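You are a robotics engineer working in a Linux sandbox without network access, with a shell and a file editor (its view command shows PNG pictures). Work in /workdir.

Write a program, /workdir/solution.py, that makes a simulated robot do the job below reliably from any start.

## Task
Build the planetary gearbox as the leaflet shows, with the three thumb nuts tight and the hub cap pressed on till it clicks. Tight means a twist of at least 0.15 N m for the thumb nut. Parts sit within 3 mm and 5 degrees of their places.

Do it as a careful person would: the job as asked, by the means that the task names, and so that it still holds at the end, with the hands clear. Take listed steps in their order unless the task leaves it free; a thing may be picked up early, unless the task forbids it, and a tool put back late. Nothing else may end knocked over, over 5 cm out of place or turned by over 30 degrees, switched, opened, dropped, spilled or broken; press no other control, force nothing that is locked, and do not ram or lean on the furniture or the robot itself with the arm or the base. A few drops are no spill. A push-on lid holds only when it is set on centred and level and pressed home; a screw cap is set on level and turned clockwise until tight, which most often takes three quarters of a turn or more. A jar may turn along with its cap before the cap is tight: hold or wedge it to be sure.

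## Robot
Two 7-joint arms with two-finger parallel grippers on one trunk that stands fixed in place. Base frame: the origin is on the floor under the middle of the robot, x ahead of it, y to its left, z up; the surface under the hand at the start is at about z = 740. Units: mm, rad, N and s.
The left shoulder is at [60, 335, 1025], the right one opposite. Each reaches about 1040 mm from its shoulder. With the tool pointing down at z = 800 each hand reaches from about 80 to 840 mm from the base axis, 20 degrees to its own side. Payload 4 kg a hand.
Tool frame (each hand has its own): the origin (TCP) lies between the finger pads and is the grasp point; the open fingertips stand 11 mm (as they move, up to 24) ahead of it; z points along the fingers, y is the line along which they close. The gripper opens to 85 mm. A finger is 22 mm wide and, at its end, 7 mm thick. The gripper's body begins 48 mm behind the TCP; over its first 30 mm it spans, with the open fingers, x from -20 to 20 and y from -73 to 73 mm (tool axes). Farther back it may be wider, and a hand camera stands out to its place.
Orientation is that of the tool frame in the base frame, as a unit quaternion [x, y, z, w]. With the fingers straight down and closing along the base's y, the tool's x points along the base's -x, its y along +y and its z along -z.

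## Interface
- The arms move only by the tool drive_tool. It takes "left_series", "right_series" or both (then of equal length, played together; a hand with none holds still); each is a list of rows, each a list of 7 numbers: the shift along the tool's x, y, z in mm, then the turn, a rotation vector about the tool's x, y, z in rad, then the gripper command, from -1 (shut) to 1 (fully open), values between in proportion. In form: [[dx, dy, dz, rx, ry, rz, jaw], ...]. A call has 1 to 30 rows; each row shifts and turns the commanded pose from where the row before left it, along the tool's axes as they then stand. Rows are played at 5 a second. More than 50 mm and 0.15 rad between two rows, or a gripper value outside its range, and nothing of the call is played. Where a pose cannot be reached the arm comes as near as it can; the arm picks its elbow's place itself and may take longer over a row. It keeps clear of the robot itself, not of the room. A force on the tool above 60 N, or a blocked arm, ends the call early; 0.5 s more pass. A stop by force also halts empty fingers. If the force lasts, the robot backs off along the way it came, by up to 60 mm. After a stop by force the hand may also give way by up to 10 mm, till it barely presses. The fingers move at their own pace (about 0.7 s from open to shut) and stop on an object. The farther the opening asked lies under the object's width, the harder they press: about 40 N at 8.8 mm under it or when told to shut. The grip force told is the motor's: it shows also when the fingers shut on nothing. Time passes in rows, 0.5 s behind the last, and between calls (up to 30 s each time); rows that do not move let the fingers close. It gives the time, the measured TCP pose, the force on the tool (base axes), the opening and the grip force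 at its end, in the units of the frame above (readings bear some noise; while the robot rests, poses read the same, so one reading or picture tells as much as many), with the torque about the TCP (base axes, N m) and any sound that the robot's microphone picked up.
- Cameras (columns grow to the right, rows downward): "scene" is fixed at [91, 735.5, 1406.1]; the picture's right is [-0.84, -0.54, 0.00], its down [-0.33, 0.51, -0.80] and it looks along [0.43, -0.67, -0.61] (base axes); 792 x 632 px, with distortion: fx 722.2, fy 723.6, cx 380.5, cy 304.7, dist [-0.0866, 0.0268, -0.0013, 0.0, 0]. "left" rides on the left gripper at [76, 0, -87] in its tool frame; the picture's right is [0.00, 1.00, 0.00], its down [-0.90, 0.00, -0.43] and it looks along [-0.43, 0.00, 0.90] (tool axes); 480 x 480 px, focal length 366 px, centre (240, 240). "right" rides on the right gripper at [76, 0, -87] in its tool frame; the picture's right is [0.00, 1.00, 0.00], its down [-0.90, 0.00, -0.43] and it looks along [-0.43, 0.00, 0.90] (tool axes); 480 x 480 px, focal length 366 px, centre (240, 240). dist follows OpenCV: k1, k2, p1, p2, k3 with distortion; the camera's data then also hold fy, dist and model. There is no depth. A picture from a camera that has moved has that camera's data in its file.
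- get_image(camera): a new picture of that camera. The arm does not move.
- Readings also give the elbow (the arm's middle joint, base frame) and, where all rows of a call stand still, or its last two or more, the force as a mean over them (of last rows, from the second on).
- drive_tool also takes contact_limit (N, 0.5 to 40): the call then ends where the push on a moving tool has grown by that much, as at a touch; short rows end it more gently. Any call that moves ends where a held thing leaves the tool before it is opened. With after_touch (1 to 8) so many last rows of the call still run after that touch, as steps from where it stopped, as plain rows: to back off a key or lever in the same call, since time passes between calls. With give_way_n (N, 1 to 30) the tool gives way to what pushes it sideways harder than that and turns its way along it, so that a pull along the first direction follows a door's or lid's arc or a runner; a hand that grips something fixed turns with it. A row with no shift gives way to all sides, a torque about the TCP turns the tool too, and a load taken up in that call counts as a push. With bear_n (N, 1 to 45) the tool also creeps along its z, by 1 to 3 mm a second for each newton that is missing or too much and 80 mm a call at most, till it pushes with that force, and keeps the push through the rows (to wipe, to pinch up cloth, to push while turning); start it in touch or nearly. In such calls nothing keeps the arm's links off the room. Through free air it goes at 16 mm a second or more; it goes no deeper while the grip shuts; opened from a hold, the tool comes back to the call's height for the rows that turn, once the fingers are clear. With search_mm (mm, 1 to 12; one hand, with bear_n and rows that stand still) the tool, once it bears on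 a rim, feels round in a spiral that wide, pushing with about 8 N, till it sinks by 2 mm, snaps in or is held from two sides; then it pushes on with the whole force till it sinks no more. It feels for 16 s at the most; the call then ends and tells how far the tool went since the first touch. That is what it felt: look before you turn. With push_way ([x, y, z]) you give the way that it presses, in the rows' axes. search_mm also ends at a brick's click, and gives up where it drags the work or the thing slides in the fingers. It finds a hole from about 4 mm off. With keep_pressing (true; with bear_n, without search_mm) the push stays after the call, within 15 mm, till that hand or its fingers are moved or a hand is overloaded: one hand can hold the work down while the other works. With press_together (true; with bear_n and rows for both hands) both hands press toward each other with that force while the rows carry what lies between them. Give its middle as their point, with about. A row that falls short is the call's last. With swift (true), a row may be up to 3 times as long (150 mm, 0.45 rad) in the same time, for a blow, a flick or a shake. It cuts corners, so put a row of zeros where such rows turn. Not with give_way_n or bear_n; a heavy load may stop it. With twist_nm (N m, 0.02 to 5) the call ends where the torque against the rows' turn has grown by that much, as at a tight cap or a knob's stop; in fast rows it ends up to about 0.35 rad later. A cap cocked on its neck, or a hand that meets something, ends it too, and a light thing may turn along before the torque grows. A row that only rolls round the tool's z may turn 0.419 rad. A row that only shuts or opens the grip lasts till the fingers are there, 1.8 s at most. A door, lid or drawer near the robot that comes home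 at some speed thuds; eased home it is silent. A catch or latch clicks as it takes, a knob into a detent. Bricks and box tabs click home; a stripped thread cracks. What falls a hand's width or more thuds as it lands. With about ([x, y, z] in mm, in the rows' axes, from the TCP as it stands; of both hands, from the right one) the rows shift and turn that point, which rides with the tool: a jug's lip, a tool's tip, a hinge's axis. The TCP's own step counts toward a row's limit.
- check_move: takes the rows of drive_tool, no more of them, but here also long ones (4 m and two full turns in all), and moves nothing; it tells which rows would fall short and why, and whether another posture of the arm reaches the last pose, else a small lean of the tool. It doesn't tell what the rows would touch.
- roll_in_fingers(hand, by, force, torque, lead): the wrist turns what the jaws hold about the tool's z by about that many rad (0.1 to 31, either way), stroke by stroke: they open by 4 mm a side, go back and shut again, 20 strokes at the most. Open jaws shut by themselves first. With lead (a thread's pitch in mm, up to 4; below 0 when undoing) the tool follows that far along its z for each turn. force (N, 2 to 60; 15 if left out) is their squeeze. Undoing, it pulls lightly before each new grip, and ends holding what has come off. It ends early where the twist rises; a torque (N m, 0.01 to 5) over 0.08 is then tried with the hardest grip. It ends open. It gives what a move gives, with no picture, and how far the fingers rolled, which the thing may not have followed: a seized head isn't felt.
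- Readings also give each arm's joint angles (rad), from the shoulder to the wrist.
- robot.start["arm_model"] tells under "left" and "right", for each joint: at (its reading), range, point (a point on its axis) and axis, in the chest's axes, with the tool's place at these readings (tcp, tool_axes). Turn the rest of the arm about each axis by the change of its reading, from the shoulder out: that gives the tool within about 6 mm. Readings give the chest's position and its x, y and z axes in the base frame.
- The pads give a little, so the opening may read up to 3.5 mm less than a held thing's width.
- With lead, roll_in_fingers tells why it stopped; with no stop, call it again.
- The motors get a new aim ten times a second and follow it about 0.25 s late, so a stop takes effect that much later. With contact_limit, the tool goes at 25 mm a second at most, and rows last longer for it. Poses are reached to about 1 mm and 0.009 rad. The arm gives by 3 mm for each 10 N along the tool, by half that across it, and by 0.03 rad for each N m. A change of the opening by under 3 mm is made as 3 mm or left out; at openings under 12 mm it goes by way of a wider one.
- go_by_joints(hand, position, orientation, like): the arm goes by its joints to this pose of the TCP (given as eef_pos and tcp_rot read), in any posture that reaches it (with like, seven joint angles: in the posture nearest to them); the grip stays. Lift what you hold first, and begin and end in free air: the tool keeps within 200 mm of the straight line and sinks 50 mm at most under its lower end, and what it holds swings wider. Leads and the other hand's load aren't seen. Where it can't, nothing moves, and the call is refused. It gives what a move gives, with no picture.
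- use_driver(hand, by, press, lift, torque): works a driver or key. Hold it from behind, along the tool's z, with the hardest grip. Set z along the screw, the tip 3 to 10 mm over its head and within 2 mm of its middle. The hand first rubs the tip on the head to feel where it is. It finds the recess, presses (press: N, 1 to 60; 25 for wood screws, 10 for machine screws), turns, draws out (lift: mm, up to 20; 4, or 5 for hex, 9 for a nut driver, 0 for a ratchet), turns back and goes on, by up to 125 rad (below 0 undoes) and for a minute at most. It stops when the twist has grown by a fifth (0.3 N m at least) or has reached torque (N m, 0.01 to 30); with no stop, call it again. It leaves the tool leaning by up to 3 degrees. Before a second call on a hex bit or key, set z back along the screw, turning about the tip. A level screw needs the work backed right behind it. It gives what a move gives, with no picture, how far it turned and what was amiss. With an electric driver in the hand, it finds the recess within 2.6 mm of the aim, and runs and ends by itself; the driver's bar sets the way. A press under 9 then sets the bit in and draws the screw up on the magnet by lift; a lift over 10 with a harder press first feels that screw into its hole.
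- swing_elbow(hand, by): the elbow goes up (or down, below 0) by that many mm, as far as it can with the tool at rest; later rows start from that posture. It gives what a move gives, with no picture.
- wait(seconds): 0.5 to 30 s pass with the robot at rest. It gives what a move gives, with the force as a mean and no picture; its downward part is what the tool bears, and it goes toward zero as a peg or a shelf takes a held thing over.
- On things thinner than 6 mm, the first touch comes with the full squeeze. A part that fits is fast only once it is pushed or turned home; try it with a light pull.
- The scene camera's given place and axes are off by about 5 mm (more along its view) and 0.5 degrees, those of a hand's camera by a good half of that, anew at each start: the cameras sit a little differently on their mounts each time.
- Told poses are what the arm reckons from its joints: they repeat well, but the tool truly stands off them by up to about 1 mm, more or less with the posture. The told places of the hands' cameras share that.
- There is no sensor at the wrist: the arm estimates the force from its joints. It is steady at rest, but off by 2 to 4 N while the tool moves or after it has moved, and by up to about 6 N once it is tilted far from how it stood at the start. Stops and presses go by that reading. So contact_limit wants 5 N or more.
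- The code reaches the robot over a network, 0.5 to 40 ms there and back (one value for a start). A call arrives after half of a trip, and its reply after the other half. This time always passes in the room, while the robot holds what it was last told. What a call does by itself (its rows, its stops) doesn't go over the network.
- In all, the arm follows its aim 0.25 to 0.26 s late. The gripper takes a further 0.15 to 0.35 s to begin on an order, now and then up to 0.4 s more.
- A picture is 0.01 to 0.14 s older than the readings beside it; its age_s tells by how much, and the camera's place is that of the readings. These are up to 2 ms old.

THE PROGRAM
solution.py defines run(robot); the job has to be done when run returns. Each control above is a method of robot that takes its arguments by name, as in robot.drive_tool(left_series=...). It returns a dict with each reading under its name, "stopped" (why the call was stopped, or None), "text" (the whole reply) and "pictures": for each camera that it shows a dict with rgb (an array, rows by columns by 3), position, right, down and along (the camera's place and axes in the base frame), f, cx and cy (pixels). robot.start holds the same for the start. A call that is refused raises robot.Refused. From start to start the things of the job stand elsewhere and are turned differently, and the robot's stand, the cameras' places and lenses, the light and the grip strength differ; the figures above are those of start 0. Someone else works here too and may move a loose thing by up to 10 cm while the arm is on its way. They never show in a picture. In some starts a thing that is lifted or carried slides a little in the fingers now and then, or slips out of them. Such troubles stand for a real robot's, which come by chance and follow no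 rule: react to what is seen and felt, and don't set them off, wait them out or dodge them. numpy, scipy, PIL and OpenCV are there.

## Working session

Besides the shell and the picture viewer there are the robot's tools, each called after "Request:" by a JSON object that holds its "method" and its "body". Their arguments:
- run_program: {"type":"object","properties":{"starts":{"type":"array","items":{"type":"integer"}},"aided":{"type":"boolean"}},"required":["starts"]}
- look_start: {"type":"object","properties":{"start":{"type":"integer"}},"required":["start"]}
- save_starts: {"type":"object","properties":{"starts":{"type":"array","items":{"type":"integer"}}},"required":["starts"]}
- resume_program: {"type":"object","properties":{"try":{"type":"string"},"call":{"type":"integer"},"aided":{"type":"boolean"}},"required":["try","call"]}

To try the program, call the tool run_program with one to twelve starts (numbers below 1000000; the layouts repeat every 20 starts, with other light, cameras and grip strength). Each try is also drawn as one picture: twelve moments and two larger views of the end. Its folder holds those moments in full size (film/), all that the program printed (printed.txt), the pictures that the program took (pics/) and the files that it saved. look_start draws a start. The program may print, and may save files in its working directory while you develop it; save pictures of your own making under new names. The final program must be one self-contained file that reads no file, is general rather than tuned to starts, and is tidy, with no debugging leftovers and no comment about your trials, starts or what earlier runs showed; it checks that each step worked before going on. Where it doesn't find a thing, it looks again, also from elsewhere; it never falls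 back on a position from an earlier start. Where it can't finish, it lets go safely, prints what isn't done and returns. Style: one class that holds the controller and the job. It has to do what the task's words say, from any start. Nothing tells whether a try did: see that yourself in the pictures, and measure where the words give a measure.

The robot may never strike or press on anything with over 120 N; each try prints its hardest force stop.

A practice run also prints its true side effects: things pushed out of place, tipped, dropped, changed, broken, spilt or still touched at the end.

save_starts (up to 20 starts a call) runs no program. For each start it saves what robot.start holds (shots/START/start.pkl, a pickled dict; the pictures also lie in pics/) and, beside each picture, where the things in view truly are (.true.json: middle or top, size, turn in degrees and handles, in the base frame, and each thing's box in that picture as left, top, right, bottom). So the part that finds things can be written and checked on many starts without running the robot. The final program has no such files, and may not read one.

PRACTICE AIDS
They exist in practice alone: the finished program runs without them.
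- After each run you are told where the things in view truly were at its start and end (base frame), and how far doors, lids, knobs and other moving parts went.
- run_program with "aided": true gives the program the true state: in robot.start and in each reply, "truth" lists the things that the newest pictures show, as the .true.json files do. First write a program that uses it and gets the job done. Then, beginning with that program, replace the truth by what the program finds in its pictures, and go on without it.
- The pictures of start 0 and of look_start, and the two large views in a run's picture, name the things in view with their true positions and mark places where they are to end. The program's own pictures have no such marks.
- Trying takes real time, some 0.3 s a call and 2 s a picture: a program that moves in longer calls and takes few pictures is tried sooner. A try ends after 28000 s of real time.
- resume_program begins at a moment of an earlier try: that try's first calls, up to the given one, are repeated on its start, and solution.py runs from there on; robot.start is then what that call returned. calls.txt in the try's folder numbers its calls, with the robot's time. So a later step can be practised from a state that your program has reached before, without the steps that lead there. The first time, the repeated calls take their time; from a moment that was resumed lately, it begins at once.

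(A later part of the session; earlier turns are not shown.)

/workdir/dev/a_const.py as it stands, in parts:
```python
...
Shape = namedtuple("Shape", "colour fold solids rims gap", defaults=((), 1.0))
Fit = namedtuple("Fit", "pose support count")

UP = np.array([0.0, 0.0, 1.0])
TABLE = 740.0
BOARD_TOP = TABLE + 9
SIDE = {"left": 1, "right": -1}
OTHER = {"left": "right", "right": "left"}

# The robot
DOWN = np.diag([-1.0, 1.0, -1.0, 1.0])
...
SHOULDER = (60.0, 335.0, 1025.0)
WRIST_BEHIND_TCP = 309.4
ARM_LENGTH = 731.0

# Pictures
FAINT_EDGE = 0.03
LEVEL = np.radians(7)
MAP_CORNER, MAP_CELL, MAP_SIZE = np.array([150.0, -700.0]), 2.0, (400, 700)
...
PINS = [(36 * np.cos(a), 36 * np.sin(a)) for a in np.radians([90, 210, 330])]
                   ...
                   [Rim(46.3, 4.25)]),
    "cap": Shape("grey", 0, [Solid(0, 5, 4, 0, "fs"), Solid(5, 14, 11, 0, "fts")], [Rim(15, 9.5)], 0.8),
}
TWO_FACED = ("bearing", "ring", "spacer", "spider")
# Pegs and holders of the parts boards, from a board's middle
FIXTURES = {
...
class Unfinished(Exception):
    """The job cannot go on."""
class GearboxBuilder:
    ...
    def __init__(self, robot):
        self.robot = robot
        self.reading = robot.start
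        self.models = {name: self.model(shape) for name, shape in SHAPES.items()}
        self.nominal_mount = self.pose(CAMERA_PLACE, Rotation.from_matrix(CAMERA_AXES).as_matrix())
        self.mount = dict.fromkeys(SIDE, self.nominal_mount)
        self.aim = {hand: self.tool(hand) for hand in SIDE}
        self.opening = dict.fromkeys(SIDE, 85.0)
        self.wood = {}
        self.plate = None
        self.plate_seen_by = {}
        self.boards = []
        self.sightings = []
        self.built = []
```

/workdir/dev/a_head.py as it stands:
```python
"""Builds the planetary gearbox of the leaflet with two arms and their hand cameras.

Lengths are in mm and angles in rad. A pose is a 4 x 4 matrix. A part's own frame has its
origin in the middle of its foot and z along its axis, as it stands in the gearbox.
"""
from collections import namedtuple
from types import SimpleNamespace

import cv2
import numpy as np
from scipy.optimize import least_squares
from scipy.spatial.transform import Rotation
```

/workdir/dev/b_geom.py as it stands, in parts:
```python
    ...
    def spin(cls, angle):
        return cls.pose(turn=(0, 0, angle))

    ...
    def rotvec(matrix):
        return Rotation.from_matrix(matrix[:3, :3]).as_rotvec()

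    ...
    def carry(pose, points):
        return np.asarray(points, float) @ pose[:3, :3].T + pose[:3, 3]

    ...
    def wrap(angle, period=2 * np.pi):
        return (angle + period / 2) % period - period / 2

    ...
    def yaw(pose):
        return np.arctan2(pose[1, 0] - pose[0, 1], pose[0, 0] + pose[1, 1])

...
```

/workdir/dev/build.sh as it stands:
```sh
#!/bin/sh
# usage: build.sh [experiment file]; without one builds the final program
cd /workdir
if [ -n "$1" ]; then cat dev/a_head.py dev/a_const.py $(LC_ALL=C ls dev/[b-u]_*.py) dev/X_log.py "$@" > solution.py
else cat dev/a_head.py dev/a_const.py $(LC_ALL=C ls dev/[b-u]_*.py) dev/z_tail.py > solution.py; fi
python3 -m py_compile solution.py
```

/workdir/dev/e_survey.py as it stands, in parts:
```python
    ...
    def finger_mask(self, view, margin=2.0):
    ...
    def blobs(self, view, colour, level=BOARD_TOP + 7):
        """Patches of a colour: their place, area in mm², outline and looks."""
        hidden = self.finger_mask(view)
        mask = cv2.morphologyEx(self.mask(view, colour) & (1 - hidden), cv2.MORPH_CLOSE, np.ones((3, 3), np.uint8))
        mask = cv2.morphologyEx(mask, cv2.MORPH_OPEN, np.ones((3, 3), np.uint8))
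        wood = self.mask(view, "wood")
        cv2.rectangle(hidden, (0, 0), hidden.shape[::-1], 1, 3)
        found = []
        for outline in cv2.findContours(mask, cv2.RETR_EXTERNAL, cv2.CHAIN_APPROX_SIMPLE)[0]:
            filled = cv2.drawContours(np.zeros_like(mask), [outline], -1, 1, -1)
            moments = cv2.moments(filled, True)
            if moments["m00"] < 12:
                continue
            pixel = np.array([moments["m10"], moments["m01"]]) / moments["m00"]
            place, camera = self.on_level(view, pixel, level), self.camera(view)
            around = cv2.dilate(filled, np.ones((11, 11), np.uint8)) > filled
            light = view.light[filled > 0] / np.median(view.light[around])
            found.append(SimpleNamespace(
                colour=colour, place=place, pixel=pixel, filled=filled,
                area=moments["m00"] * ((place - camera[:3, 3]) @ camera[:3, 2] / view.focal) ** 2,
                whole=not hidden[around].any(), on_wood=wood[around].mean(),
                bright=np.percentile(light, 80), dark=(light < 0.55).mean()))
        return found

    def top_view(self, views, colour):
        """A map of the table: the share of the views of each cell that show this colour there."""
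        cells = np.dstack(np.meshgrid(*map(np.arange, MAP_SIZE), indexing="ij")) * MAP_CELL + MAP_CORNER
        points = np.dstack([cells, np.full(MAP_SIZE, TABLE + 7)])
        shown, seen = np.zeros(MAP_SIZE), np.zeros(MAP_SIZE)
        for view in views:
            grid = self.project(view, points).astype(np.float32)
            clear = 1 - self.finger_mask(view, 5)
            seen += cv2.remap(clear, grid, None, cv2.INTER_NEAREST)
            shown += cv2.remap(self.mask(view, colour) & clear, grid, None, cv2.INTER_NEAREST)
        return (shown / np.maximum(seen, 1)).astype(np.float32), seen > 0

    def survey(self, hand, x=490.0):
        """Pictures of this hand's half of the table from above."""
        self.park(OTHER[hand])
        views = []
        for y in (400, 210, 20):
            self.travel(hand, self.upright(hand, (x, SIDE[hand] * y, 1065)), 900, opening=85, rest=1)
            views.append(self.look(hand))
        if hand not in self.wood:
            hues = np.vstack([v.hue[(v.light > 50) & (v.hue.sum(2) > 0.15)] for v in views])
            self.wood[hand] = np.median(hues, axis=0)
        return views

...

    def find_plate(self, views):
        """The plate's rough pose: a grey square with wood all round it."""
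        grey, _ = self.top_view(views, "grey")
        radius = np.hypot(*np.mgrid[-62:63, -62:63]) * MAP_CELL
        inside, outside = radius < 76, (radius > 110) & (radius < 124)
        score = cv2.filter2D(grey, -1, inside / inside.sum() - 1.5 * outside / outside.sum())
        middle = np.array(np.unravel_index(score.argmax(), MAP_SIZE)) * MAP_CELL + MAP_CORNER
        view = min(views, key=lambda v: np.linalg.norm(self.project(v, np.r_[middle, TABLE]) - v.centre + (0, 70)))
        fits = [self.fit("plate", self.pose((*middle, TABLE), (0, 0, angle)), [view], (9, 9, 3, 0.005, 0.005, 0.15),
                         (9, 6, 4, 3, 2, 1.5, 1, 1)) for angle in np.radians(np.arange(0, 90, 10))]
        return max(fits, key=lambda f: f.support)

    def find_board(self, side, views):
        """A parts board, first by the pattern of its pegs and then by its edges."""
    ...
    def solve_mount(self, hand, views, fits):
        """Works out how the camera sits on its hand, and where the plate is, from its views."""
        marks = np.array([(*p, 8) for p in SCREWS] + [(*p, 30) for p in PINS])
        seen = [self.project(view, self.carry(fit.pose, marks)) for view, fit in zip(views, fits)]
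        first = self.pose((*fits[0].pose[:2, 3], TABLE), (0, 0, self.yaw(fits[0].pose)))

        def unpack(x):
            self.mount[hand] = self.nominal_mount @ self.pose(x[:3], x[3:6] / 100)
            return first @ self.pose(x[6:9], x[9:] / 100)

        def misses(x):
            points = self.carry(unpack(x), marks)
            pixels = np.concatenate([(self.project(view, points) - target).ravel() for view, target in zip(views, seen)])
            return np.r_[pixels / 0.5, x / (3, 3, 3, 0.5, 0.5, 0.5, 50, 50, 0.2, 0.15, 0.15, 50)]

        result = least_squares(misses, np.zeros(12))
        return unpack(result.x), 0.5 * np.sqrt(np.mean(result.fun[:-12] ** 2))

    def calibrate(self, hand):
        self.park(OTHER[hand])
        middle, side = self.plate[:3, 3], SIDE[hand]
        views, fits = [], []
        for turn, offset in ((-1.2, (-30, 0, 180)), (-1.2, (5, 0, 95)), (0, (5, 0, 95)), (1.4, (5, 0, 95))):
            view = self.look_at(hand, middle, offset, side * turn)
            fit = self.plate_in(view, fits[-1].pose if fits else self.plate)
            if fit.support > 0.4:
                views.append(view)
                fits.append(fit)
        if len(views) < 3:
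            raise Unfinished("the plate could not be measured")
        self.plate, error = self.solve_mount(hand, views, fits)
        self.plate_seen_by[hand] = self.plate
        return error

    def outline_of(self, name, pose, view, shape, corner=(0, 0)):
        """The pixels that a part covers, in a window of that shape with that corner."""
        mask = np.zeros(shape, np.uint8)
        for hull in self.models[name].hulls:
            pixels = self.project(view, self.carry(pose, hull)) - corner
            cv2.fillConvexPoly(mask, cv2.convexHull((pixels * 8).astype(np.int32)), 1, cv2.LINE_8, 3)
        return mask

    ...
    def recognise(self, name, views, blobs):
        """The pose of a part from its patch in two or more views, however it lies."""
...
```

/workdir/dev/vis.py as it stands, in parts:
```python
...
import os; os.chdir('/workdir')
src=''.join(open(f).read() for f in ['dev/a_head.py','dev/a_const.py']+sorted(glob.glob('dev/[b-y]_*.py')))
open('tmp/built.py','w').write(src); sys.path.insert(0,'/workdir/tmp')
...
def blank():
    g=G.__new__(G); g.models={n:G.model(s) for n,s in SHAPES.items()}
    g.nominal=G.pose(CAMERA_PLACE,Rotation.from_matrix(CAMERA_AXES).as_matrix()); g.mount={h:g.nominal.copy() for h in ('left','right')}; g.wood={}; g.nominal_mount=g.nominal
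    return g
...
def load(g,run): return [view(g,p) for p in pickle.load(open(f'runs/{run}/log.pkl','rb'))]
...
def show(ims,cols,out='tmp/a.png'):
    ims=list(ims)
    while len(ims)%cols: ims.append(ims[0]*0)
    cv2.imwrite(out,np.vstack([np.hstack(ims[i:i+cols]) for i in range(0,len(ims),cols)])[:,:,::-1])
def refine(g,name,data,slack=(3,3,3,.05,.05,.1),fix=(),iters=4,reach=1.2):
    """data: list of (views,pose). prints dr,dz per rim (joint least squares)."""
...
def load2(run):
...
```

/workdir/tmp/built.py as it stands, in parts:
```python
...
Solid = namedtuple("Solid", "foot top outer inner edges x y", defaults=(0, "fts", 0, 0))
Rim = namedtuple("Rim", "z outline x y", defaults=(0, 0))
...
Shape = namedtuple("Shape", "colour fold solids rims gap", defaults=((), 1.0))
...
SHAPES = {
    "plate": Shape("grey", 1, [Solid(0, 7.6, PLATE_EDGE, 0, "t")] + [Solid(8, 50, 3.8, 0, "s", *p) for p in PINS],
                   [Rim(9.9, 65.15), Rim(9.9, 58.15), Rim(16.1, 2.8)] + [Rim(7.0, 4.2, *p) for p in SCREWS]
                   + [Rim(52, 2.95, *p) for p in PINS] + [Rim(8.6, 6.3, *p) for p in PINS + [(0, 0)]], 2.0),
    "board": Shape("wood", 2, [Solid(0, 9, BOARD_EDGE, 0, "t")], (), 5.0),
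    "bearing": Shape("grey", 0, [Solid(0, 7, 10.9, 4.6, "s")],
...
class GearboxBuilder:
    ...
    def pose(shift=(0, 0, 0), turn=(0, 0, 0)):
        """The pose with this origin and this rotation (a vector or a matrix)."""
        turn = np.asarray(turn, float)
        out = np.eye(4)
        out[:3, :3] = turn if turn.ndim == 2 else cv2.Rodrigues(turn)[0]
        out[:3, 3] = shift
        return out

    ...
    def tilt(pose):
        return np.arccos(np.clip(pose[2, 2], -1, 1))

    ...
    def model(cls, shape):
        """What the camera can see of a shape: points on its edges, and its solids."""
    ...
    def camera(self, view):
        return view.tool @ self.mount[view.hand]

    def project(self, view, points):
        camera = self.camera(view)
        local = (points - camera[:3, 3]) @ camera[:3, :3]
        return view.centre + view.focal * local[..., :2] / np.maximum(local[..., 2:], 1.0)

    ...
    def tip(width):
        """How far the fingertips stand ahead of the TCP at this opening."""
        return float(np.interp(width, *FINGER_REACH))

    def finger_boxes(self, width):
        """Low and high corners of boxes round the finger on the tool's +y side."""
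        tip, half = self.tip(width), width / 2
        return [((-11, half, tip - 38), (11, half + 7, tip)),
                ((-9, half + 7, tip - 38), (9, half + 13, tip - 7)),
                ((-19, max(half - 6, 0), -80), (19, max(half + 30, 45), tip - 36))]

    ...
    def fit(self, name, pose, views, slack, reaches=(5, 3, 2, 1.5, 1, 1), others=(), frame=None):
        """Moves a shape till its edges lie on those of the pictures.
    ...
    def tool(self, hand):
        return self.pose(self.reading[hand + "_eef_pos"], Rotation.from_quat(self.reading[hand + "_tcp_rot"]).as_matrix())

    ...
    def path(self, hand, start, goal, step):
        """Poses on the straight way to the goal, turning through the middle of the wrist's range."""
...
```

View /workdir/tmp/a.png

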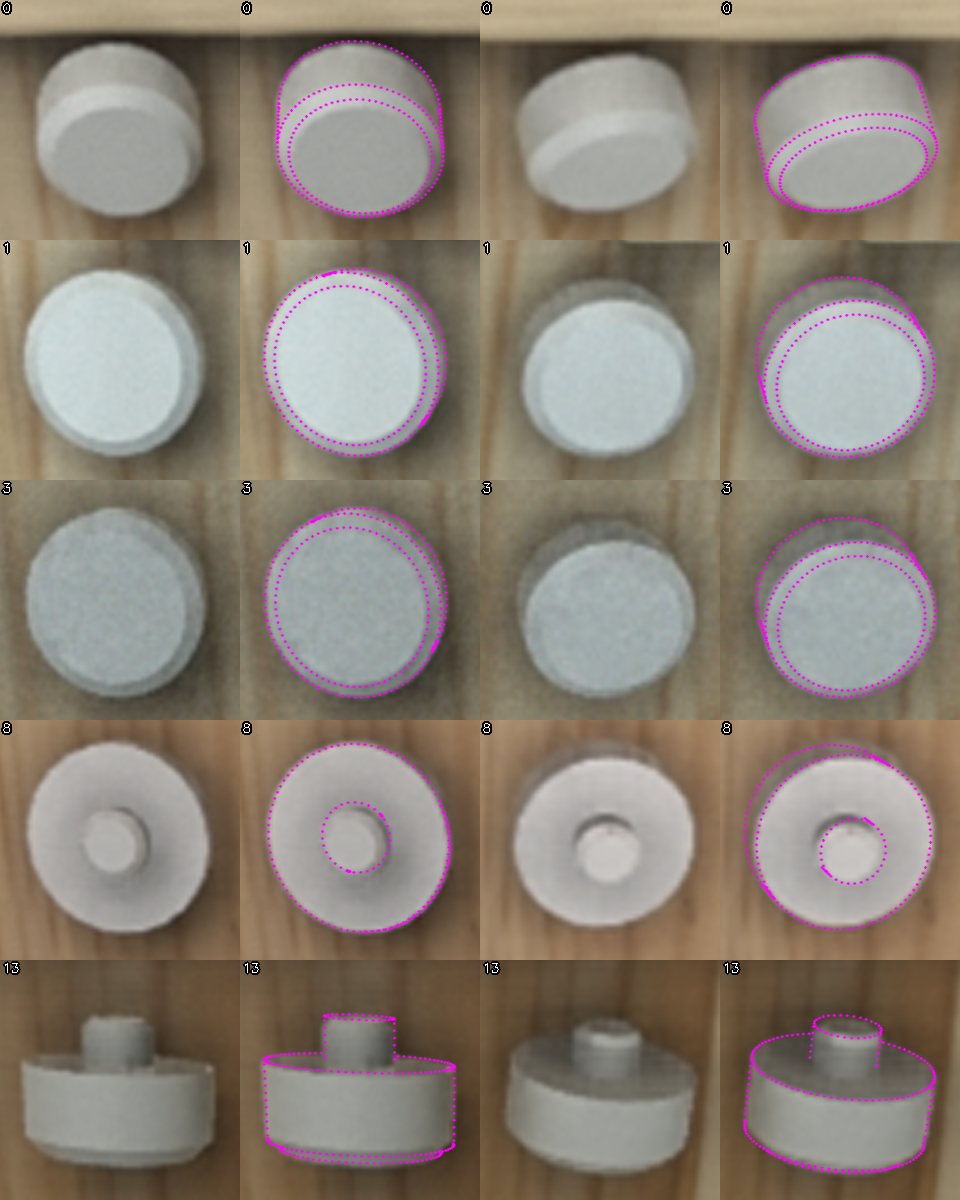

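```bash
cd /workdir && cat > tmp/t12.py <<'E'
__import__('sys').path.insert(0,'/workdir/dev')
from vis import *
R=pickle.load(open('tmp/R.pkl','rb')); g=blank()
SHAPES['cap']=Shape("grey", 0, [Solid(0.6, 5, 3.9, 0, "s"), Solid(5, 13, 11, 0, "fts")], [Rim(0,3.3),Rim(14.5, 9.5)], 0.8); g.models['cap']=g.model(SHAPES['cap'])
data=[]
for run,i,n,P,s,o in R:
    if n=='cap' and s>.45:
        gg,V=load2(run); vs=[V[i],V[i+1]]
        for v in vs: v.tool=v.tool@gg.mount[v.hand]@np.linalg.inv(g.nominal); v.width=200
        t=np.degrees(g.tilt(P)); sl=(2,2,2,.1,.1,.1)
        if t<5 or t>165: sl=(2,2,2,1e-3,1e-3,.1)
        if t>165: P=g.pose(P[:3,3],(np.pi,0,0))
        f=g.fit('cap',P,vs,sl,(2,1.5,1,1,1)); print(run,f.support,f.pose[:3,3],np.degrees(g.tilt(f.pose))); data.append((vs,f.pose))
for P in refine(g,'cap',data,slack=(2,2,2,.003,.003,.1),iters=8,fix=[(0,1)]): print(P[:3,3])
E
python3 tmp/t12.py; python3 - <<'E'
import pickle
L=pickle.load(open('/workdir/runs/008_start4/log.pkl','rb')); print([(i,p['tag']) for i,p in enumerate(L)])
E
```

```text
009_start0 0.5573042333705936 [ 425.43 -372.78  742.18] 31.528526862825878
009_start1 0.574758103813299 [ 415.1  -331.75  739.72] 0.006246442735732234
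009_start3 0.5496859628174413 [ 453.48 -447.99  739.55] 0.0057385706403335875
009_start8 0.6523391662135498 [ 277.7  -335.65  755.6 ] 179.99648966960166
009_start13 0.5942692668852855 [ 424.42 -349.58  751.1 ] 90.20890084208874
cap
  0: z 5 -> 5.00   r 11.0 -> 11.00   support 0.69 n 574
  1: z 13 -> 13.26   r 11.0 -> 11.05   support 0.68 n 688
  2: z 0 -> 0.01   r 3.3 -> 3.28   support 0.52 n 100
  3: z 14.5 -> 15.32   r 9.5 -> 9.07   support 0.49 n 520
[ 425.34 -372.74  741.57]
[ 415.01 -331.85  739.56]
[ 453.44 -448.08  739.3 ]
[ 277.69 -335.57  755.59]
[ 424.4  -349.49  750.71]
[(0, 'empty'), (1, 'planet_pre'), (2, 'planet_held'), (3, 'planet_side'), (4, 'planet_under'), (5, 'spacer_pre'), (6, 'spacer_held'), (7, 'spacer_side'), (8, 'spacer_under'), (9, 'bearing_pre'), (10, 'bearing_held'), (11, 'bearing_side'), (12, 'bearing_under'), (13, 'sun_pre'), (14, 'sun_held'), (15, 'sun_side'), (16, 'sun_under'), (17, 'empty'), (18, 'nut_pre'), (19, 'nut_held'), (20, 'nut_side'), (21, 'nut_under'), (22, 'cap_pre'), (23, 'cap_held'), (24, 'cap_side'), (25, 'cap_under'), (26, 'wheel_pre'), (27, 'wheel_held'), (28, 'wheel_side'), (29, 'wheel_under')]
```

```bash
cd /workdir && python3 - <<'E'
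p='dev/a_const.py'; s=open(p).read()
s=s.replace('''[Solid(0, 5, 4, 0, "fs"), Solid(5, 14, 11, 0, "fts")], [Rim(15, 9.5)], 0.8)''','''[Solid(0.6, 5, 3.9, 0, "s"), Solid(5, 13.3, 11), Solid(13.3, 15.2, 9.2, 0, "t")], [Rim(0, 3.3)], 0.8)''')
s=s.replace('''Fit = namedtuple("Fit", "pose support count")
''','''Fit = namedtuple("Fit", "pose support count")
# band: the heights where the pads may bear; levels: those that the fingertips may go down to;
# fold and phase (degrees): the ways round the part's axis; middle: how far from that axis
Grip = namedtuple("Grip", "width band levels fold phase middle", defaults=(24, 0, 0))
# tool is the tool's pose in the part's frame
Hold = namedtuple("Hold", "hand tool width opening cost")
# entry: the height where the part meets its pin or hole; across and period (degrees): how the fingers may stand
Seat = namedtuple("Seat", "name x y z entry across period", defaults=(0, 0))
''')
s=s.replace('''ARM_LENGTH = 731.0
''','''UPPER_ARM, FOREARM = 420.7, 314.3
HAND_BODY = [((-20, -73, -78), (20, 73, -48)), ((55, -19, -110), (100, 19, -84)), ((-57, -38, -125), (40, 38, -86)),
             ((-40, -45, -170), (82, 45, -140))]
''')
s=s.replace('''# Pegs and holders''','''GRIPS = {
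    "bearing": Grip(22, (0.5, 6.5), (1.5,)),
    "sun": Grip(20, (14.5, 24.5), (15.5, 17.5)),
    "planet": Grip(40.2, (2, 12), (3.5, 6), 12, 15),
    "ring": Grip(14, (1, 13), (3,), 36, 0, 57.8),
    "spacer": Grip(14, (1, 17), (10,)),
    "spider": Grip(62.5, (0.5, 7.5), (1.5,), 3, 0, 15.25),
    "nut": Grip(24.3, (4.5, 13.5), (5.5, 7.5, 10), 12, 15),
    "wheel": Grip(47, (36, 46), (37.5,), 8, 22.5),
    "cap": Grip(22, (5.5, 13), (6.5,)),
}
# The least, the usual and the largest area in mm² of a part's patch in a picture from above
AREAS = {"bearing": (250, 400, 650), "sun": (650, 1150, 1900), "planet": (400, 1050, 1800), "ring": (5000, 14400, 20000),
         "spacer": (50, 170, 420), "spider": (1300, 2400, 3500), "nut": (230, 470, 750), "wheel": (650, 2100, 3200),
         "cap": (170, 400, 650)}
TALLEST = {"grey": 31, "yellow": 40, "orange": 42, "teal": 26, "blue": 60}
LEAFLET = [
    Seat("bearing", 0, 0, 9.5, 16, 0, 60),
    *[Seat("bearing", *pin, 9.5, 52, 120 * k, 180) for k, pin in enumerate(PINS)],
    Seat("sun", 0, 0, 9.5, 16.5),
    *[Seat("planet", *pin, 9.5, 23.5, 120 * k, 180) for k, pin in enumerate(PINS)],
    Seat("ring", 0, 0, 10, 23.5, 30, 120),
    *[Seat("spacer", *pin, 16.5, 52, 120 * k, 180) for k, pin in enumerate(PINS)],
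    Seat("spider", 0, 0, 34.5, 52),
    *[Seat("nut", *pin, 42.5, 52) for pin in PINS],
    Seat("wheel", 0, 0, 24, 34.5),
    Seat("cap", 0, 0, 66, 71),
]
# Pegs and holders''')
s=s.replace('''        self.plate_seen_by = {}
        self.boards = []
''','''        self.boards = []
        self.ground = np.full(MAP_SIZE, TABLE, np.float32)
        self.clutter = self.ground.copy()
        self.held = None
''')
open(p,'w').write(s)
E
cat > dev/d_move.py <<'E'

    # ------------------------------------------------------------------ moving

    def tool(self, hand):
        return self.pose(self.reading[hand + "_eef_pos"], Rotation.from_quat(self.reading[hand + "_tcp_rot"]).as_matrix())

    def width(self, hand):
        return self.reading[hand + "_width"]

    def upright(self, hand, position, turn=0.0):
        """The tool pointing down, turned by so much from the wrist's usual place."""
        return self.pose(position) @ self.spin(SIDE[hand] * np.pi / 2 + turn) @ DOWN

    def wrist_turn(self, hand, tools):
        """The tool's rotation vector from the wrist's usual place."""
        return self.rotvec(tools @ self.upright(hand, (0, 0, 0)).T)

    def strain(self, hand, tools):
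        """How hard each pose is for the arm: near 0 when easy, 10 at the end of its reach."""
        wrist = tools[..., :3, 3] - WRIST_BEHIND_TCP * tools[..., :3, 2] - np.array(SHOULDER) * (1, SIDE[hand], 1)
        far, heading = np.linalg.norm(wrist, axis=-1), np.arctan2(wrist[..., 1], wrist[..., 0])
        slope = np.arcsin(wrist[..., 2] / far) - np.arccos(np.clip((far ** 2 + FOREARM ** 2 - UPPER_ARM ** 2) / (2 * far * FOREARM), -1, 1))
        forearm = np.stack([np.cos(slope) * np.cos(heading), np.cos(slope) * np.sin(heading), np.sin(slope)], -1)
        bend = np.arccos((forearm * tools[..., :3, 2]).sum(-1))
        turn = self.wrist_turn(hand, tools)[..., 2]
        limits = [(far - 695) / 35, (350 - far) / 70, (bend - 1.7) / 0.28, (0.6 - bend) / 0.4,
                  (-0.9 - SIDE[hand] * (turn - heading)) / 0.5, (np.abs(turn) - 2.0) / 0.9, 0 * far]
        return 10 * np.max(limits, axis=0) ** 3 + 0.15 * np.abs(turn)

    def path(self, hand, start, goal, step):
        """Poses on the straight way to the goal, turning through the wrist's usual place."""
        turns = self.wrist_turn(hand, np.array([start, goal]))
        shift = goal[:3, 3] - start[:3, 3]
        count = max(1, int(np.ceil(max(np.linalg.norm(shift) / step, np.linalg.norm(turns[1] - turns[0]) / 0.145))))
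        usual = self.upright(hand, (0, 0, 0))
        return [self.pose(start[:3, 3] + shift * s, turns[0] + (turns[1] - turns[0]) * s) @ usual
                for s in np.arange(1, count + 1) / count]

    def rows(self, hand, poses):
        jaw = float(np.clip(self.opening[hand] / 42.5 - 1, -1, 1))
        steps = [np.linalg.inv(a) @ b for a, b in zip([self.aim[hand]] + poses, poses)]
        return [[*map(float, s[:3, 3]), *map(float, self.rotvec(s)), jaw] for s in steps]

    def move(self, hand, *goals, step=45.0, opening=None, rest=0, **options):
        """Drives through the goals in straight lines. Returns why it stopped early, or None."""
        if opening is not None:
            self.opening[hand] = opening
        poses = [self.aim[hand]]
        for goal in goals:
            poses += self.path(hand, poses[-1], goal, step)
        poses = poses[1:] + [poses[-1]] * rest
        for first in range(0, len(poses), 30):
            part = poses[first:first + 30]
            self.reading = self.robot.drive_tool(**{hand + "_series": self.rows(hand, part)}, **options)
            stopped, there = self.reading["stopped"], self.tool(hand)
            off = (there - part[-1])[:3, 3]
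            if options and (stopped or "bear_n" in options):
                self.aim[hand] = self.pose(there[:3, 2] * (off @ there[:3, 2])) @ part[-1]
            elif stopped or np.linalg.norm(off) + 100 * np.linalg.norm(self.rotvec(there @ part[-1].T)) > 6:
                self.aim[hand], stopped = there, stopped or "the pose was not reached"
            else:
                self.aim[hand] = part[-1]
            if stopped:
                return stopped
        return None

    def lifted(self, tool, height):
        return self.pose((0, 0, height)) @ tool

    def backed(self, tool, distance):
        return tool @ self.pose((0, 0, -distance))

    def overhead(self, hand, tool):
        """The pose at or above this one in which the hand and its load clear the things on the table."""
        points = self.hand_points(0, 0)
        if self.held and self.held.hand == hand:
            points = np.vstack([points, self.carry(self.held.pose, np.vstack(self.models[self.held.name].hulls))])
        tallest = max([TABLE + 52] + [TABLE + pose[2, 3] + self.models[name].height for name, pose in self.built])
        return self.lifted(tool, max(tallest + 12 - self.carry(tool, points)[:, 2].min(), 0))

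    def travel(self, hand, goal, **options):
        """Goes to the goal by way of a safe height. Returns why it could not, or None."""
        ends = (self.aim[hand], goal)
        ways = [high for high, low in zip((self.overhead(hand, end) for end in ends), ends) if high[2, 3] > low[2, 3] + 1]
        return self.move(hand, *ways, goal, **options)

    def set_posture(self, hand):
        """Brings the arm to its resting place by its joints, with the elbow up."""
        self.move(hand, self.lifted(self.aim[hand], max(930 - self.aim[hand][2, 3], 0)))
        spot, side = self.upright(hand, (400, SIDE[hand] * 390, 1000)), SIDE[hand]
        self.reading = self.robot.go_by_joints(
            hand=hand, position=spot[:3, 3].tolist(), orientation=Rotation.from_matrix(spot[:3, :3]).as_quat().tolist(),
            like=[-0.16, 0.0, 0.0, 1.9, 0.0, 1.25, 1.73])
        self.aim[hand] = self.tool(hand)

    def park(self, hand):
        spot = self.upright(hand, (400, SIDE[hand] * 390, 1000))
        if np.linalg.norm(self.aim[hand][:3, 3] - spot[:3, 3]) > 10 and self.travel(hand, spot, opening=85):
            self.set_posture(hand)

    def reach(self, hand, goal, **options):
        """Travels to the goal, from a fresh posture if need be. Returns whether it got there."""
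        self.park(OTHER[hand])
        if not self.travel(hand, goal, rest=1, **options):
            return True
        if self.held and not self.holding(hand):
            return False
        self.set_posture(hand)
        return not self.travel(hand, goal, rest=1, **options)

    def look(self, hand):
        """Takes a picture with the hand at rest in free air."""
        picture = self.robot.get_image(camera=hand)["pictures"][hand]
        axes = Rotation.from_matrix(np.array([picture["right"], picture["down"], picture["along"]]).T).as_matrix()
        tool = self.pose(self.reading[hand + "_eef_pos"], axes @ self.nominal_mount[:3, :3].T)
        if np.linalg.norm((tool - self.aim[hand])[:3, 3]) > 1.3 or np.linalg.norm(self.rotvec(tool @ self.aim[hand].T)) > 0.01:
            self.aim[hand] = tool
        return self.make_view(hand, picture, tool, self.width(hand))

    def look_at(self, hand, place, offset, turn=0.0):
        """Takes a picture with the place at this offset from the TCP, in the tool's axes."""
        self.reach(hand, self.upright(hand, place, turn) @ self.pose(-np.array(offset)), opening=85)
        return self.look(hand)
E
sed -i 's/return Rotation.from_matrix(matrix\[:3, :3\]).as_rotvec()/return Rotation.from_matrix(matrix[..., :3, :3]).as_rotvec()/' dev/b_geom.py
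cat > dev/f_room.py <<'E'

    # ------------------------------------------------------------------ keeping clear of things

    @staticmethod
    def cells(points):
        index = ((points[..., :2] - MAP_CORNER) / MAP_CELL + 0.5).astype(int)
        return index[..., 0].clip(0, MAP_SIZE[0] - 1), index[..., 1].clip(0, MAP_SIZE[1] - 1)

    @staticmethod
    def cell_places(z):
        places = np.dstack(np.meshgrid(*map(np.arange, MAP_SIZE), indexing="ij")) * MAP_CELL + MAP_CORNER
        return np.dstack([places, np.full(MAP_SIZE, z)])

    def from_plate(self, points):
        """How far outside the plate's square these points lie."""
        return np.abs(self.carry(np.linalg.inv(self.plate), points)[..., :2]).max(-1) - 78

    def chart_ground(self, views):
        """Maps the heights of the boards, of the gearbox and of the leaflet that leans behind it."""
        places = self.cell_places(TABLE)
        outside = self.from_plate(places)
        wood, _ = self.top_view(views, "wood")
        behind = ((wood < 0.5) & (places[..., 0] > self.plate[0, 3] + 50) & (outside > 10)).astype(np.uint8)
        _, patches = cv2.connectedComponents(cv2.morphologyEx(behind, cv2.MORPH_OPEN, np.ones((9, 9), np.uint8)))
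        behind = cv2.morphologyEx(((patches > 0) & np.isin(patches, patches[-1])).astype(np.uint8), cv2.MORPH_CLOSE, np.ones((9, 9), np.uint8))
        self.ground = TABLE + 2 * MAP_CELL * cv2.distanceTransform(behind, cv2.DIST_L2, 3)
        for board in self.boards:
            self.ground[(np.abs(self.carry(np.linalg.inv(board), places)[..., :2]) < (145, 135)).all(2)] = BOARD_TOP
        radius = np.linalg.norm(places[..., :2] - self.plate[:2, 3], axis=2)
        for region, height in ((outside < 0, 10), (radius < 66, 25), (radius < 49, 57)):
            self.ground[region] = TABLE + height

    def chart_clutter(self, views, middle, span, part=None):
        """Maps how high the loose things round a place may stand, as far as all views agree."""
        places = self.cell_places(TABLE)
        region = (np.abs(places[..., :2] - middle[:2]) < span).all(2)
        levels = np.arange(3, 61, 3.0)
        points = places[region] + levels[:, None, None] * UP
        seen, filled = np.zeros(points.shape[:2], int), np.ones(points.shape[:2], bool)
        for view in views:
            tallest = np.max([self.mask(view, colour) * height for colour, height in TALLEST.items()], axis=0)
            known = self.finger_mask(view) | self.gearbox_mask(view)
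            if part:
                known |= cv2.dilate(self.outline_of(part.name, part.pose, view, known.shape), np.ones((7, 7), np.uint8))
            tallest = np.pad(np.where(known, -1.0, cv2.medianBlur(tallest, 3)), 1, constant_values=-1)
            column, row = np.moveaxis((self.project(view, points) + 1.5).astype(int).clip(0, len(tallest) - 1), 2, 0)
            found = tallest[row, column]
            seen += found >= 0
            filled &= (found < 0) | (found >= levels[:, None])
        heights = TABLE + ((filled & (seen > 1)) * (levels[:, None] + 2)).max(0)
        self.clutter[region] = np.where((seen > 1).any(0), heights, self.clutter[region])

    def hand_points(self, closed, opening):
        """Points in the tool's frame all over the hand, as its fingers go from one opening to the other."""
        def grid(low, high, gaps):
            lines = [np.linspace(a, b, int(np.ceil((b - a) / gap)) + 1) for a, b, gap in zip(low, high, gaps)]
            return np.array(np.meshgrid(*lines)).reshape(3, -1).T

        fingers = []
        for (low, near), (far, high), gaps in zip(self.finger_boxes(closed), self.finger_boxes(opening),
                                                  ((4, 4, 13), (9, 7, 16), (10, 11, 15))):
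            fingers.append(grid(low, (*high[:2], near[2]), gaps))
        fingers = np.vstack(fingers)
        return np.vstack([fingers, fingers * (1, -1, 1)] + [grid(*box, (15, 15, 40)) for box in HAND_BODY])

    def crowding(self, tools, points):
        """How badly the hand meets things in each of these poses: 0 with room to spare, 10 where it dips 2.5 mm into one."""
        points = np.einsum("nij,mj->nmi", tools[:, :3, :3].astype(np.float32), points.astype(np.float32)) + tools[:, None, :3, 3]
        heights, cells = np.maximum(self.ground, self.clutter), self.cells(points)
        cost = np.zeros(len(tools))
        for margin, weight, deepest in ((0, 4, 10), (1, 1.5, 3), (2, 0.5, 3), (4, 0.15, 3), (7, 0.05, 3)):
            near = cv2.dilate(heights, cv2.getStructuringElement(cv2.MORPH_ELLIPSE, (2 * margin + 1,) * 2))
            cost += weight * (near[cells] + 1 - points[..., 2]).max(1).clip(0, deepest)
        return cost

    def free_spots(self, radius):
        """Places on the table or a board with level room round them, and how much room."""
        heights = np.maximum(self.ground, self.clutter)
        places = self.cell_places(TABLE)
        places[..., 2] = self.ground
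        bare = (heights <= self.ground + 1) & self.top_of_table
        room = np.max([cv2.distanceTransform((bare & (self.ground == level)).astype(np.uint8), cv2.DIST_L2, 3)
                       for level in (TABLE, BOARD_TOP)], axis=0)[::8, ::8] * MAP_CELL
        return places[::8, ::8][room > radius], room[room > radius]
E
python3 - <<'E'
p='/workdir/dev/f_room.py'; s=open(p).read()
s=s.replace('''        wood, _ = self.top_view(views, "wood")
''','''        wood = self.top_view(views, "wood")
        self.top_of_table = cv2.morphologyEx((wood > 0.5).astype(np.uint8), cv2.MORPH_CLOSE, np.ones((35, 35), np.uint8)) > 0
''')
open(p,'w').write(s)
p='/workdir/dev/a_const.py'; s=open(p).read()
s=s.replace('''        self.held = None
''','''        self.top_of_table = np.zeros(MAP_SIZE, bool)
        self.held = None
''')
open(p,'w').write(s)

p='/workdir/dev/e_survey.py'; s=open(p).read()
a=s.index("    def top_view"); b=s.index("    def find_plate")
s=s[:a]+'''    def gearbox_mask(self, view):
        """The pixels that the plate and the parts on it cover."""
        mask = np.zeros(view.light.shape, np.uint8)
        if self.plate is not None:
            for name, pose in [("plate", self.plate)] + self.on_plate():
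                mask |= self.outline_of(name, pose, view, mask.shape)
        return cv2.dilate(mask, np.ones((7, 7), np.uint8))

    def on_plate(self):
        return [(name, self.plate @ pose) for name, pose in self.built]

    def top_view(self, views, colour):
        """A map of the table: the share of the views of each cell that show this colour there."""
        places = self.cell_places(TABLE + 7)
        shown, seen = np.zeros(MAP_SIZE), np.zeros(MAP_SIZE)
        for view in views:
            grid = self.project(view, places).astype(np.float32)
            clear = 1 - self.finger_mask(view, 5)
            seen += cv2.remap(clear, grid, None, cv2.INTER_NEAREST)
            shown += cv2.remap(self.mask(view, colour) & clear, grid, None, cv2.INTER_NEAREST)
        return (shown / np.maximum(seen, 1)).astype(np.float32)

    def from_above(self, hand, x, ys):
        """Pictures of this hand's half of the table, from which it also learns the colour of the wood."""
        views = [self.look_at(hand, (x, SIDE[hand] * y, 1065), (0, 0, 0)) for y in ys]
        self.wood[hand] = np.median(np.vstack([v.hue[(v.light > 50) & (v.hue.sum(2) > 0.15)] for v in views]), axis=0)
        return views

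    def survey(self, hand, ahead=0.0):
        """Notes anew what lies on this hand's half of the table."""
        x, y = self.plate[0, 3] - 70 + ahead, SIDE[hand] * self.plate[1, 3]
        views = self.from_above(hand, min(x, 590), (y - 60, y + 100, y + 260, y + 400))
        self.sightings = [s for s in self.sightings if s.hand != hand] + self.note_sightings(views)
        self.chart_clutter(views, np.array([x, SIDE[hand] * (y + 250)]), np.array([330, 380]))
        return views

    def note_sightings(self, views):
        """Lists the patches that may be parts, each from the view that shows it best."""
        found = []
        for view in views:
            for colour in TALLEST:
                for blob in self.blobs(view, colour):
                    if blob.on_wood > 0.4 or self.from_plate(blob.place) < 15:
                        slant = np.linalg.norm(blob.place[:2] - self.camera(view)[:2, 3])
                        found.append((slant + 1000 * (not blob.whole), len(found), blob))
        kept = []
        for _, _, blob in sorted(found):
            if all(other.colour != blob.colour or np.linalg.norm(other.place - blob.place) > 5 + 0.55 * other.area ** 0.5
                   for other in kept):
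                blob.filled, blob.hand, blob.not_a = None, views[0].hand, set()
                kept.append(blob)
        return kept

'''+s[b:]
s=s.replace('grey, _ = self.top_view(views, "grey")','grey = self.top_view(views, "grey")')
s=s.replace('''        mask = cv2.morphologyEx(self.mask(view, colour) & (1 - hidden), cv2.MORPH_CLOSE, np.ones((3, 3), np.uint8))
''','''        mask = self.mask(view, colour) & (1 - (hidden | self.gearbox_mask(view)))
        mask = cv2.morphologyEx(mask, cv2.MORPH_CLOSE, np.ones((3, 3), np.uint8))
''')
s=s.replace('''        self.park(OTHER[hand])
        middle, side''','''        middle, side''')
s=s.replace('''        self.plate, error = self.solve_mount(hand, views, fits)
        self.plate_seen_by[hand] = self.plate
        return error
''','''        self.plate = self.solve_mount(hand, views, fits)
        return views
''')
s=s.replace('''        result = least_squares(misses, np.zeros(12))
        return unpack(result.x), 0.5 * np.sqrt(np.mean(result.fun[:-12] ** 2))
''','''        return unpack(least_squares(misses, np.zeros(12)).x)
''')
s+='''
    def may_be(self, name, blob):
        """Whether a patch has the colour and the size of this part."""
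        least, _, most = AREAS[name]
        fitting = blob.colour == SHAPES[name].colour and least * blob.whole < blob.area < most
        return fitting and (name != "bearing" or blob.dark > 0.2)

    def inspect(self, name, place):
        """Looks closely at a place from two sides. Returns the part if it is there."""
        hand = min(SIDE, key=lambda h: self.strain(h, self.upright(h, place + 110 * UP)) - SIDE[h] * (place[1] - self.plate[1, 3]) / 1000)
        offsets = ((30, -35, 170), (-25, 35, 170)) if name == "ring" else ((55, -30, 95), (0, 35, 95))
        views, blobs = [], []
        for offset in offsets:
            views.append(self.look_at(hand, place, offset))
            found = [b for b in self.blobs(views[-1], SHAPES[name].colour) if self.may_be(name, b)]
            blobs.append(min(found, key=lambda b: np.linalg.norm(b.place - place), default=None))
            if blobs[-1] is None or np.linalg.norm(blobs[-1].place - place) > 30:
                return None
        fit, overlap = self.recognise(name, views, blobs)
        if fit.support < 0.43 or overlap < 0.5:
            return None
        part = SimpleNamespace(name=name, pose=fit.pose, support=fit.support)
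        self.chart_clutter(views, place, 90, part)
        return part

    def locate(self, name):
        """Finds a loose part of this kind, and looks over the table again where it is not as noted."""
        def doubt(blob):
            pale = name in ("spacer", "cap") and blob.bright < 0.9
            return abs(np.log(blob.area / AREAS[name][1])) + pale + (not blob.whole) + 3 * (self.ground[self.cells(blob.place)] > TABLE + 60)

        first = "left" if name in ("bearing", "sun", "planet", "spacer") else "right"
        for hand, ahead in ((None, 0), (first, 0), (OTHER[first], 0), (first, -110), (OTHER[first], -110), (first, 90), (OTHER[first], 90)):
            if hand:
                self.survey(hand, ahead)
            for blob in sorted((b for b in self.sightings if self.may_be(name, b)), key=doubt):
                if name not in blob.not_a:
                    part = self.inspect(name, blob.place)
                    near = [b for b in self.sightings if b.colour == blob.colour and np.linalg.norm(b.place - blob.place) < 15]
                    for other in near:
                        other.not_a |= set(SHAPES) if part else {name}
                    if part:
                        return part
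        raise Unfinished(f"no {name} was found")
'''
open(p,'w').write(s)
E
cat > dev/g_pick.py <<'E'

    # ------------------------------------------------------------------ taking parts

    def tool_poses(self, grip, turns, pitches, depths, offsets):
        """Poses of the tool in a part's frame, with the middle of the band so deep between the pads."""
        attitudes = np.array([self.spin(turn) @ self.pose((0, grip.middle, np.mean(grip.band)), (0, pitch, 0)) @ DOWN @ self.spin(flip)
                              for turn in turns for pitch in pitches for flip in (0, np.pi)])
        shifts = np.array([self.pose((offset, 0, depth - self.tip(grip.width))) for depth in depths for offset in offsets])
        return (attitudes[:, None] @ shifts).reshape(-1, 4, 4)

    def rated_holds(self, part, grip, tools, costs):
        """The holds with these poses for either hand, the best first."""
        world = part.pose @ tools
        before = self.backed(world, APPROACH)
        strains = {hand: np.maximum(self.strain(hand, world), self.strain(hand, before)) for hand in SIDE}
        keep = np.argsort(costs + np.minimum(*strains.values()))[:900]
        holds = []
        for spare, cost in ((13, 0), (7, 1.5)):
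            points = self.hand_points(grip.width, grip.width + spare)
            total = costs[keep] + cost + self.crowding(world[keep], points) + 0.5 * self.crowding(self.backed(world[keep], 15), points)
            holds += [Hold(hand, tools[k], grip.width, grip.width + spare, c + strains[hand][k] - SIDE[hand] * part.pose[1, 3] / 1000)
                      for hand in SIDE for k, c in zip(keep, total)]
        return sorted(holds, key=lambda hold: hold.cost)

    def straight_holds(self, part):
        """Holds along the part's axis, with which it can go straight into the gearbox."""
        grip = GRIPS[part.name]
        turns = np.radians(grip.phase + 360 / grip.fold * np.arange(grip.fold if grip.middle else grip.fold // 2))
        offsets = (0,) if grip.middle else (0, -3, 3)
        tools = self.tool_poses(grip, turns, (0,), np.mean(grip.band) - np.array(grip.levels), offsets)
        aside = np.abs((tools[:, :3, 0] * tools[:, :3, 3]).sum(1))
        return self.rated_holds(part, grip, tools, 0.6 * aside + 0.4 * (tools[:, 2, 3] - tools[:, 2, 3].min()))

    def holding(self, hand):
        return abs(self.width(hand) - self.held.width) < 3.5

    def pick(self, part, hold):
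        """Takes the part after a last look at it. Returns whether the hand holds it."""
        hand = hold.hand
        if not self.reach(hand, self.backed(part.pose @ hold.tool, APPROACH), opening=hold.opening):
            return False
        fit = self.fit(part.name, part.pose, [self.look(hand)], (1, 1, 0.2, 0.005, 0.005, 0.03), (3, 2, 1.5, 1))
        if fit.support < 0.7 * part.support:
            return False
        tool = fit.pose @ hold.tool
        if self.move(hand, self.backed(tool, APPROACH - 3), tool, step=6, contact_limit=9):
            self.move(hand, self.backed(tool, APPROACH))
            return False
        self.move(hand, opening=max(hold.width - 12, 0), rest=1)
        self.held = SimpleNamespace(hand=hand, name=part.name, width=hold.width, pose=np.linalg.inv(self.tool(hand)) @ fit.pose)
        self.held.pose[1, 3] = np.linalg.inv(hold.tool)[1, 3]
        if not self.holding(hand):
            self.let_go(hand, hold.opening)
            return False
        self.move(hand, self.lifted(tool, 8), self.lifted(tool, 24), step=8)
        self.clutter[np.linalg.norm(self.cell_places(0)[..., :2] - part.pose[:2, 3], axis=2) < self.models[part.name].radius + 6] = TABLE + 20
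        return True

    def let_go(self, hand, opening):
        self.held = None
        self.move(hand, opening=opening, rest=1)
        self.move(hand, self.backed(self.aim[hand], 10), self.backed(self.aim[hand], APPROACH), step=20)

    def measure_held(self, view):
        """Brings the held part's pose in the hand up to date. Returns whether the part was seen."""
        name, guess = self.held.name, view.tool @ self.held.pose
        best = self.fit(name, guess, [view], (1, 0.5, 0.3, 0.005, 0.01, 0.1), (4, 3, 2, 1.5, 1, 1), frame=view.tool)
        self.held.pose = np.linalg.inv(view.tool) @ best.pose
        return best
E
cat > dev/h_place.py <<'E'

    # ------------------------------------------------------------------ fitting parts

    def phase(self, seat):
        """How the part has to be turned on the plate to mesh with those that are there."""
        gears = [(np.arctan2(pose[1, 3], pose[0, 3]), self.yaw(pose)) for name, pose in self.built if name == "planet"]
        sun = next((self.yaw(pose) for name, pose in self.built if name == "sun"), 0.0)
        if seat.name == "planet":
            return 2 * np.arctan2(seat.y, seat.x) - sun + np.pi / 12
        if seat.name == "ring":
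            return np.angle(sum(np.exp(36j * (at + (turn - at) / 3 + np.pi / 36)) for at, turn in gears)) / 36
        return sun if seat.name == "wheel" else 0.0

    def placing(self, hand, seat, held):
        """The best of the poses in the plate's frame that seat the part, and its cost."""
        count = {"planet": 12, "ring": 36, "spider": 3, "wheel": 6}.get(seat.name, 36)
        phase = self.phase(seat)
        targets = np.array([self.pose((seat.x, seat.y, seat.z), (0, 0, phase + 2 * np.pi * k / count)) for k in range(count)])
        tools = targets @ np.linalg.inv(held)
        across = tools[:, :2, 3] if GRIPS[seat.name].middle else tools[:, :2, 1]
        askew = self.wrap(np.degrees(np.arctan2(across[:, 1], across[:, 0])) - seat.across, seat.period or 1)
        world = self.plate @ tools
        body = self.hand_points(20, 20)
        costs = (askew / 12) ** 2 + self.strain(hand, self.lifted(world, max(HOVER - seat.z, 10))) + self.crowding(world, body[body[:, 2] < -45])
        return targets[costs.argmin()], costs.min()

    def track_plate(self, view, others):
        """Brings the plate's pose up to date as this view has it. Returns whether it was seen."""
        fit = self.fit("plate", self.plate, [view], (1.5, 1.5, 0.7, 0.002, 0.002, 0.01), (4, 3, 2, 1.5, 1, 1), self.on_plate() + others)
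        if fit.support > 0.4:
            self.plate = fit.pose
        return fit

    def gap(self, hand, target):
        """How far the held part still stands above its seat."""
        return (self.tool(hand) @ self.held.pose - self.plate @ target)[2, 3]

    def hover(self, hand, seat):
        """Brings the held part over its seat, by sight. Returns its target, or None if it was not seen."""
        target, _ = self.placing(hand, seat, self.held.pose)
        lift = max(HOVER, seat.entry + 10) - seat.z
        if not self.reach(hand, self.lifted(self.plate @ target @ np.linalg.inv(self.held.pose), lift)):
            return None
        view = self.look(hand)
        self.measure_held(view)
        self.track_plate(view, [(seat.name, view.tool @ self.held.pose)])
        if seat.name in ("bearing", "sun", "spacer", "nut", "cap"):
            target = target @ self.spin(self.yaw(np.linalg.inv(self.plate @ target) @ view.tool @ self.held.pose))
        self.move(hand, self.lifted(self.plate @ target @ np.linalg.inv(self.held.pose), lift - 3))
        return target

    def lower(self, hand, target, limit=8):
        """Lowers the held part till it touches. Returns how far above its seat that is."""
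        self.move(hand, self.lifted(self.plate @ target @ np.linalg.inv(self.held.pose), -3), step=4, contact_limit=limit)
        return self.gap(hand, target)

    def review(self, hand, seat, target):
        """Looks at the gearbox. Returns the pose in which the new part sits."""
        tool = self.aim[hand].copy()
        tool[:3, 3] = self.carry(self.plate, (0, 0, seat.z + 105)) - 10 * tool[:3, 0]
        self.reach(hand, tool, opening=85)
        view = self.look(hand)
        self.track_plate(view, [(seat.name, self.plate @ target)])
        fits = [self.fit(seat.name, self.lifted(self.plate @ target, z), [view], (0.5, 0.5, 3, 0.03, 0.03, 0.1),
                         (3, 2, 1.5, 1, 1), self.on_plate() + [("plate", self.plate)]) for z in (0, 4, 8, 13)]
        best = max(fits, key=lambda fit: fit.support)
        self.built.append((seat.name, self.pose(target[:3, 3], (0, 0, self.yaw(np.linalg.inv(self.plate) @ best.pose)))))
        for k, (name, pose) in enumerate(self.built[:-1]):
            if name in ("sun", "planet"):
                others = self.on_plate()
                _, at = others.pop(k)
                fit = max((self.fit(name, at @ self.spin(a), [view], (0.3, 0.3, 0.3, 0.003, 0.003, 0.1), (3, 2, 1.5, 1), others)
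                           for a in (0, -0.17, 0.17)), key=lambda f: f.support)
                self.built[k] = name, self.pose(pose[:3, 3], (0, 0, self.yaw(np.linalg.inv(self.plate) @ fit.pose)))
        return best

    def insert(self, hand, seat):
        target = self.hover(hand, seat)
        if target is None:
            return False
        self.lower(hand, target)
        self.let_go(hand, self.held.width + 8)
        self.review(hand, seat, target)
        return True

    def install(self, seat):
        for _ in range(4):
            part = self.locate(seat.name)
            holds = self.straight_holds(part)[:40]
            hold = min(holds, key=lambda h: h.cost + self.placing(h.hand, seat, np.linalg.inv(h.tool))[1])
            if self.pick(part, hold) and self.insert(hold.hand, seat):
                return
        raise Unfinished(f"a {seat.name} could not be fitted")

    def look_round(self):
        """Finds the plate, learns on it how each camera sits, and maps the table."""
        for hand in SIDE:
            self.set_posture(hand)
        views = self.from_above("right", 500, (0,)) + self.from_above("left", 500, (0,))
        self.plate = self.find_plate(views).pose
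        views = {hand: self.calibrate(hand) + self.survey(hand) for hand in SIDE}
        self.boards = [self.find_board(hand, views[hand][-4:]).pose for hand in SIDE]
        self.chart_ground(views["left"] + views["right"])
E
sed -i 's/^LEVEL = np.radians(7)/LEVEL = np.radians(7)\nAPPROACH = 36.0\nHOVER = 64.0/' dev/a_const.py
cat > dev/X_log.py <<'E'


import pickle, time, traceback, functools
np.set_printoptions(suppress=True, linewidth=200, precision=2)
TR = open('trace.txt', 'w')


def tr(*a):
    print(*a, file=TR, flush=True)


def ps(P):
    return f"{P[:3, 3]} r{np.degrees(Rotation.from_matrix(P[:3, :3]).as_rotvec()).round(1)}"


class Tap:
    def __init__(s, robot):
        s.r, s.n, s.start, s.Refused, s.calls = robot, 0, robot.start, robot.Refused, []

    def __getattr__(s, name):
        def f(**kw):
            out = getattr(s.r, name)(**kw)
            s.n += 1
            if name != 'get_image':
                h = kw.get('hand') or ('left' if 'left_series' in kw else 'right')
                s.calls.append((s.n, name, kw, {k: v for k, v in out.items() if k != 'pictures'}))
                o = {k: v for k, v in kw.items() if not k.endswith('series') and k != 'hand'}
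                if name != 'check_move' and (o or out.get('stopped')) and name != 'go_by_joints':
                    tr(f"    #{s.n} t{out['t']:.0f} {name} {o} pos{np.array(out[h + '_eef_pos'])} F{np.array(out[h + '_force'])} w{out[h + '_width']} stop={str(out['stopped'])[:int(s.__dict__.get('chars', 60))]}")
            return out
        return f


class Dev(GearboxBuilder):
    def __init__(self, robot):
        super().__init__(Tap(robot))
        self.log, self.tag, self.states = [], '', {}

    def make_view(self, hand, picture, tool, width):
        v = super().make_view(hand, picture, tool, width)
        import sys
        f, names = sys._getframe(2), []
        while f and len(names) < 3:
            names.append(f.f_code.co_name); f = f.f_back
        self.log.append(dict(hand=hand, rgb=cv2.imencode('.png', picture['rgb'])[1], f=picture['f'], cx=picture['cx'], cy=picture['cy'], tool=tool, width=width,
                             tag=(self.tag, *names), t=self.reading['t'], plate=self.plate, built=list(self.built), held=self.held and dict(vars(self.held))))
        return v

    def keep(self, key):
        self.states[key] = (self.robot.n, pickle.dumps({k: v for k, v in vars(self).items() if k not in ('robot', 'models', 'log', 'states', 'reading')}))
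        tr(f"== {key} call {self.robot.n} t{self.reading['t']:.0f}")

    def restore(self, run, key):
        n, st = pickle.load(open(f'/workdir/runs/{run}/log.pkl', 'rb'))['states'][key]
        vars(self).update(pickle.loads(st)); self.robot.n = n
        self.reading = self.robot.r.wait(seconds=0.5); self.robot.n += 1

    def save(self):
        pickle.dump(dict(log=self.log, mount=self.mount, wood=self.wood, plate=self.plate, boards=self.boards, states=self.states, calls=self.robot.calls), open('log.pkl', 'wb'))

    def v(self):
        return f'v{len(self.log) - 1}'

    def install(self, seat):
        self.tag = seat.name
        self.keep(len(self.built)); tr(seat.name)
        return super().install(seat)

    def inspect(self, name, place):
        p = super().inspect(name, place)
        tr('  inspect', self.v(), place.round(), p and f'{p.pose[:3, 3]} tilt {np.degrees(self.tilt(p.pose)):.0f} s{p.support:.2f}')
        return p

    def pick(self, part, hold):
        W = part.pose @ hold.tool
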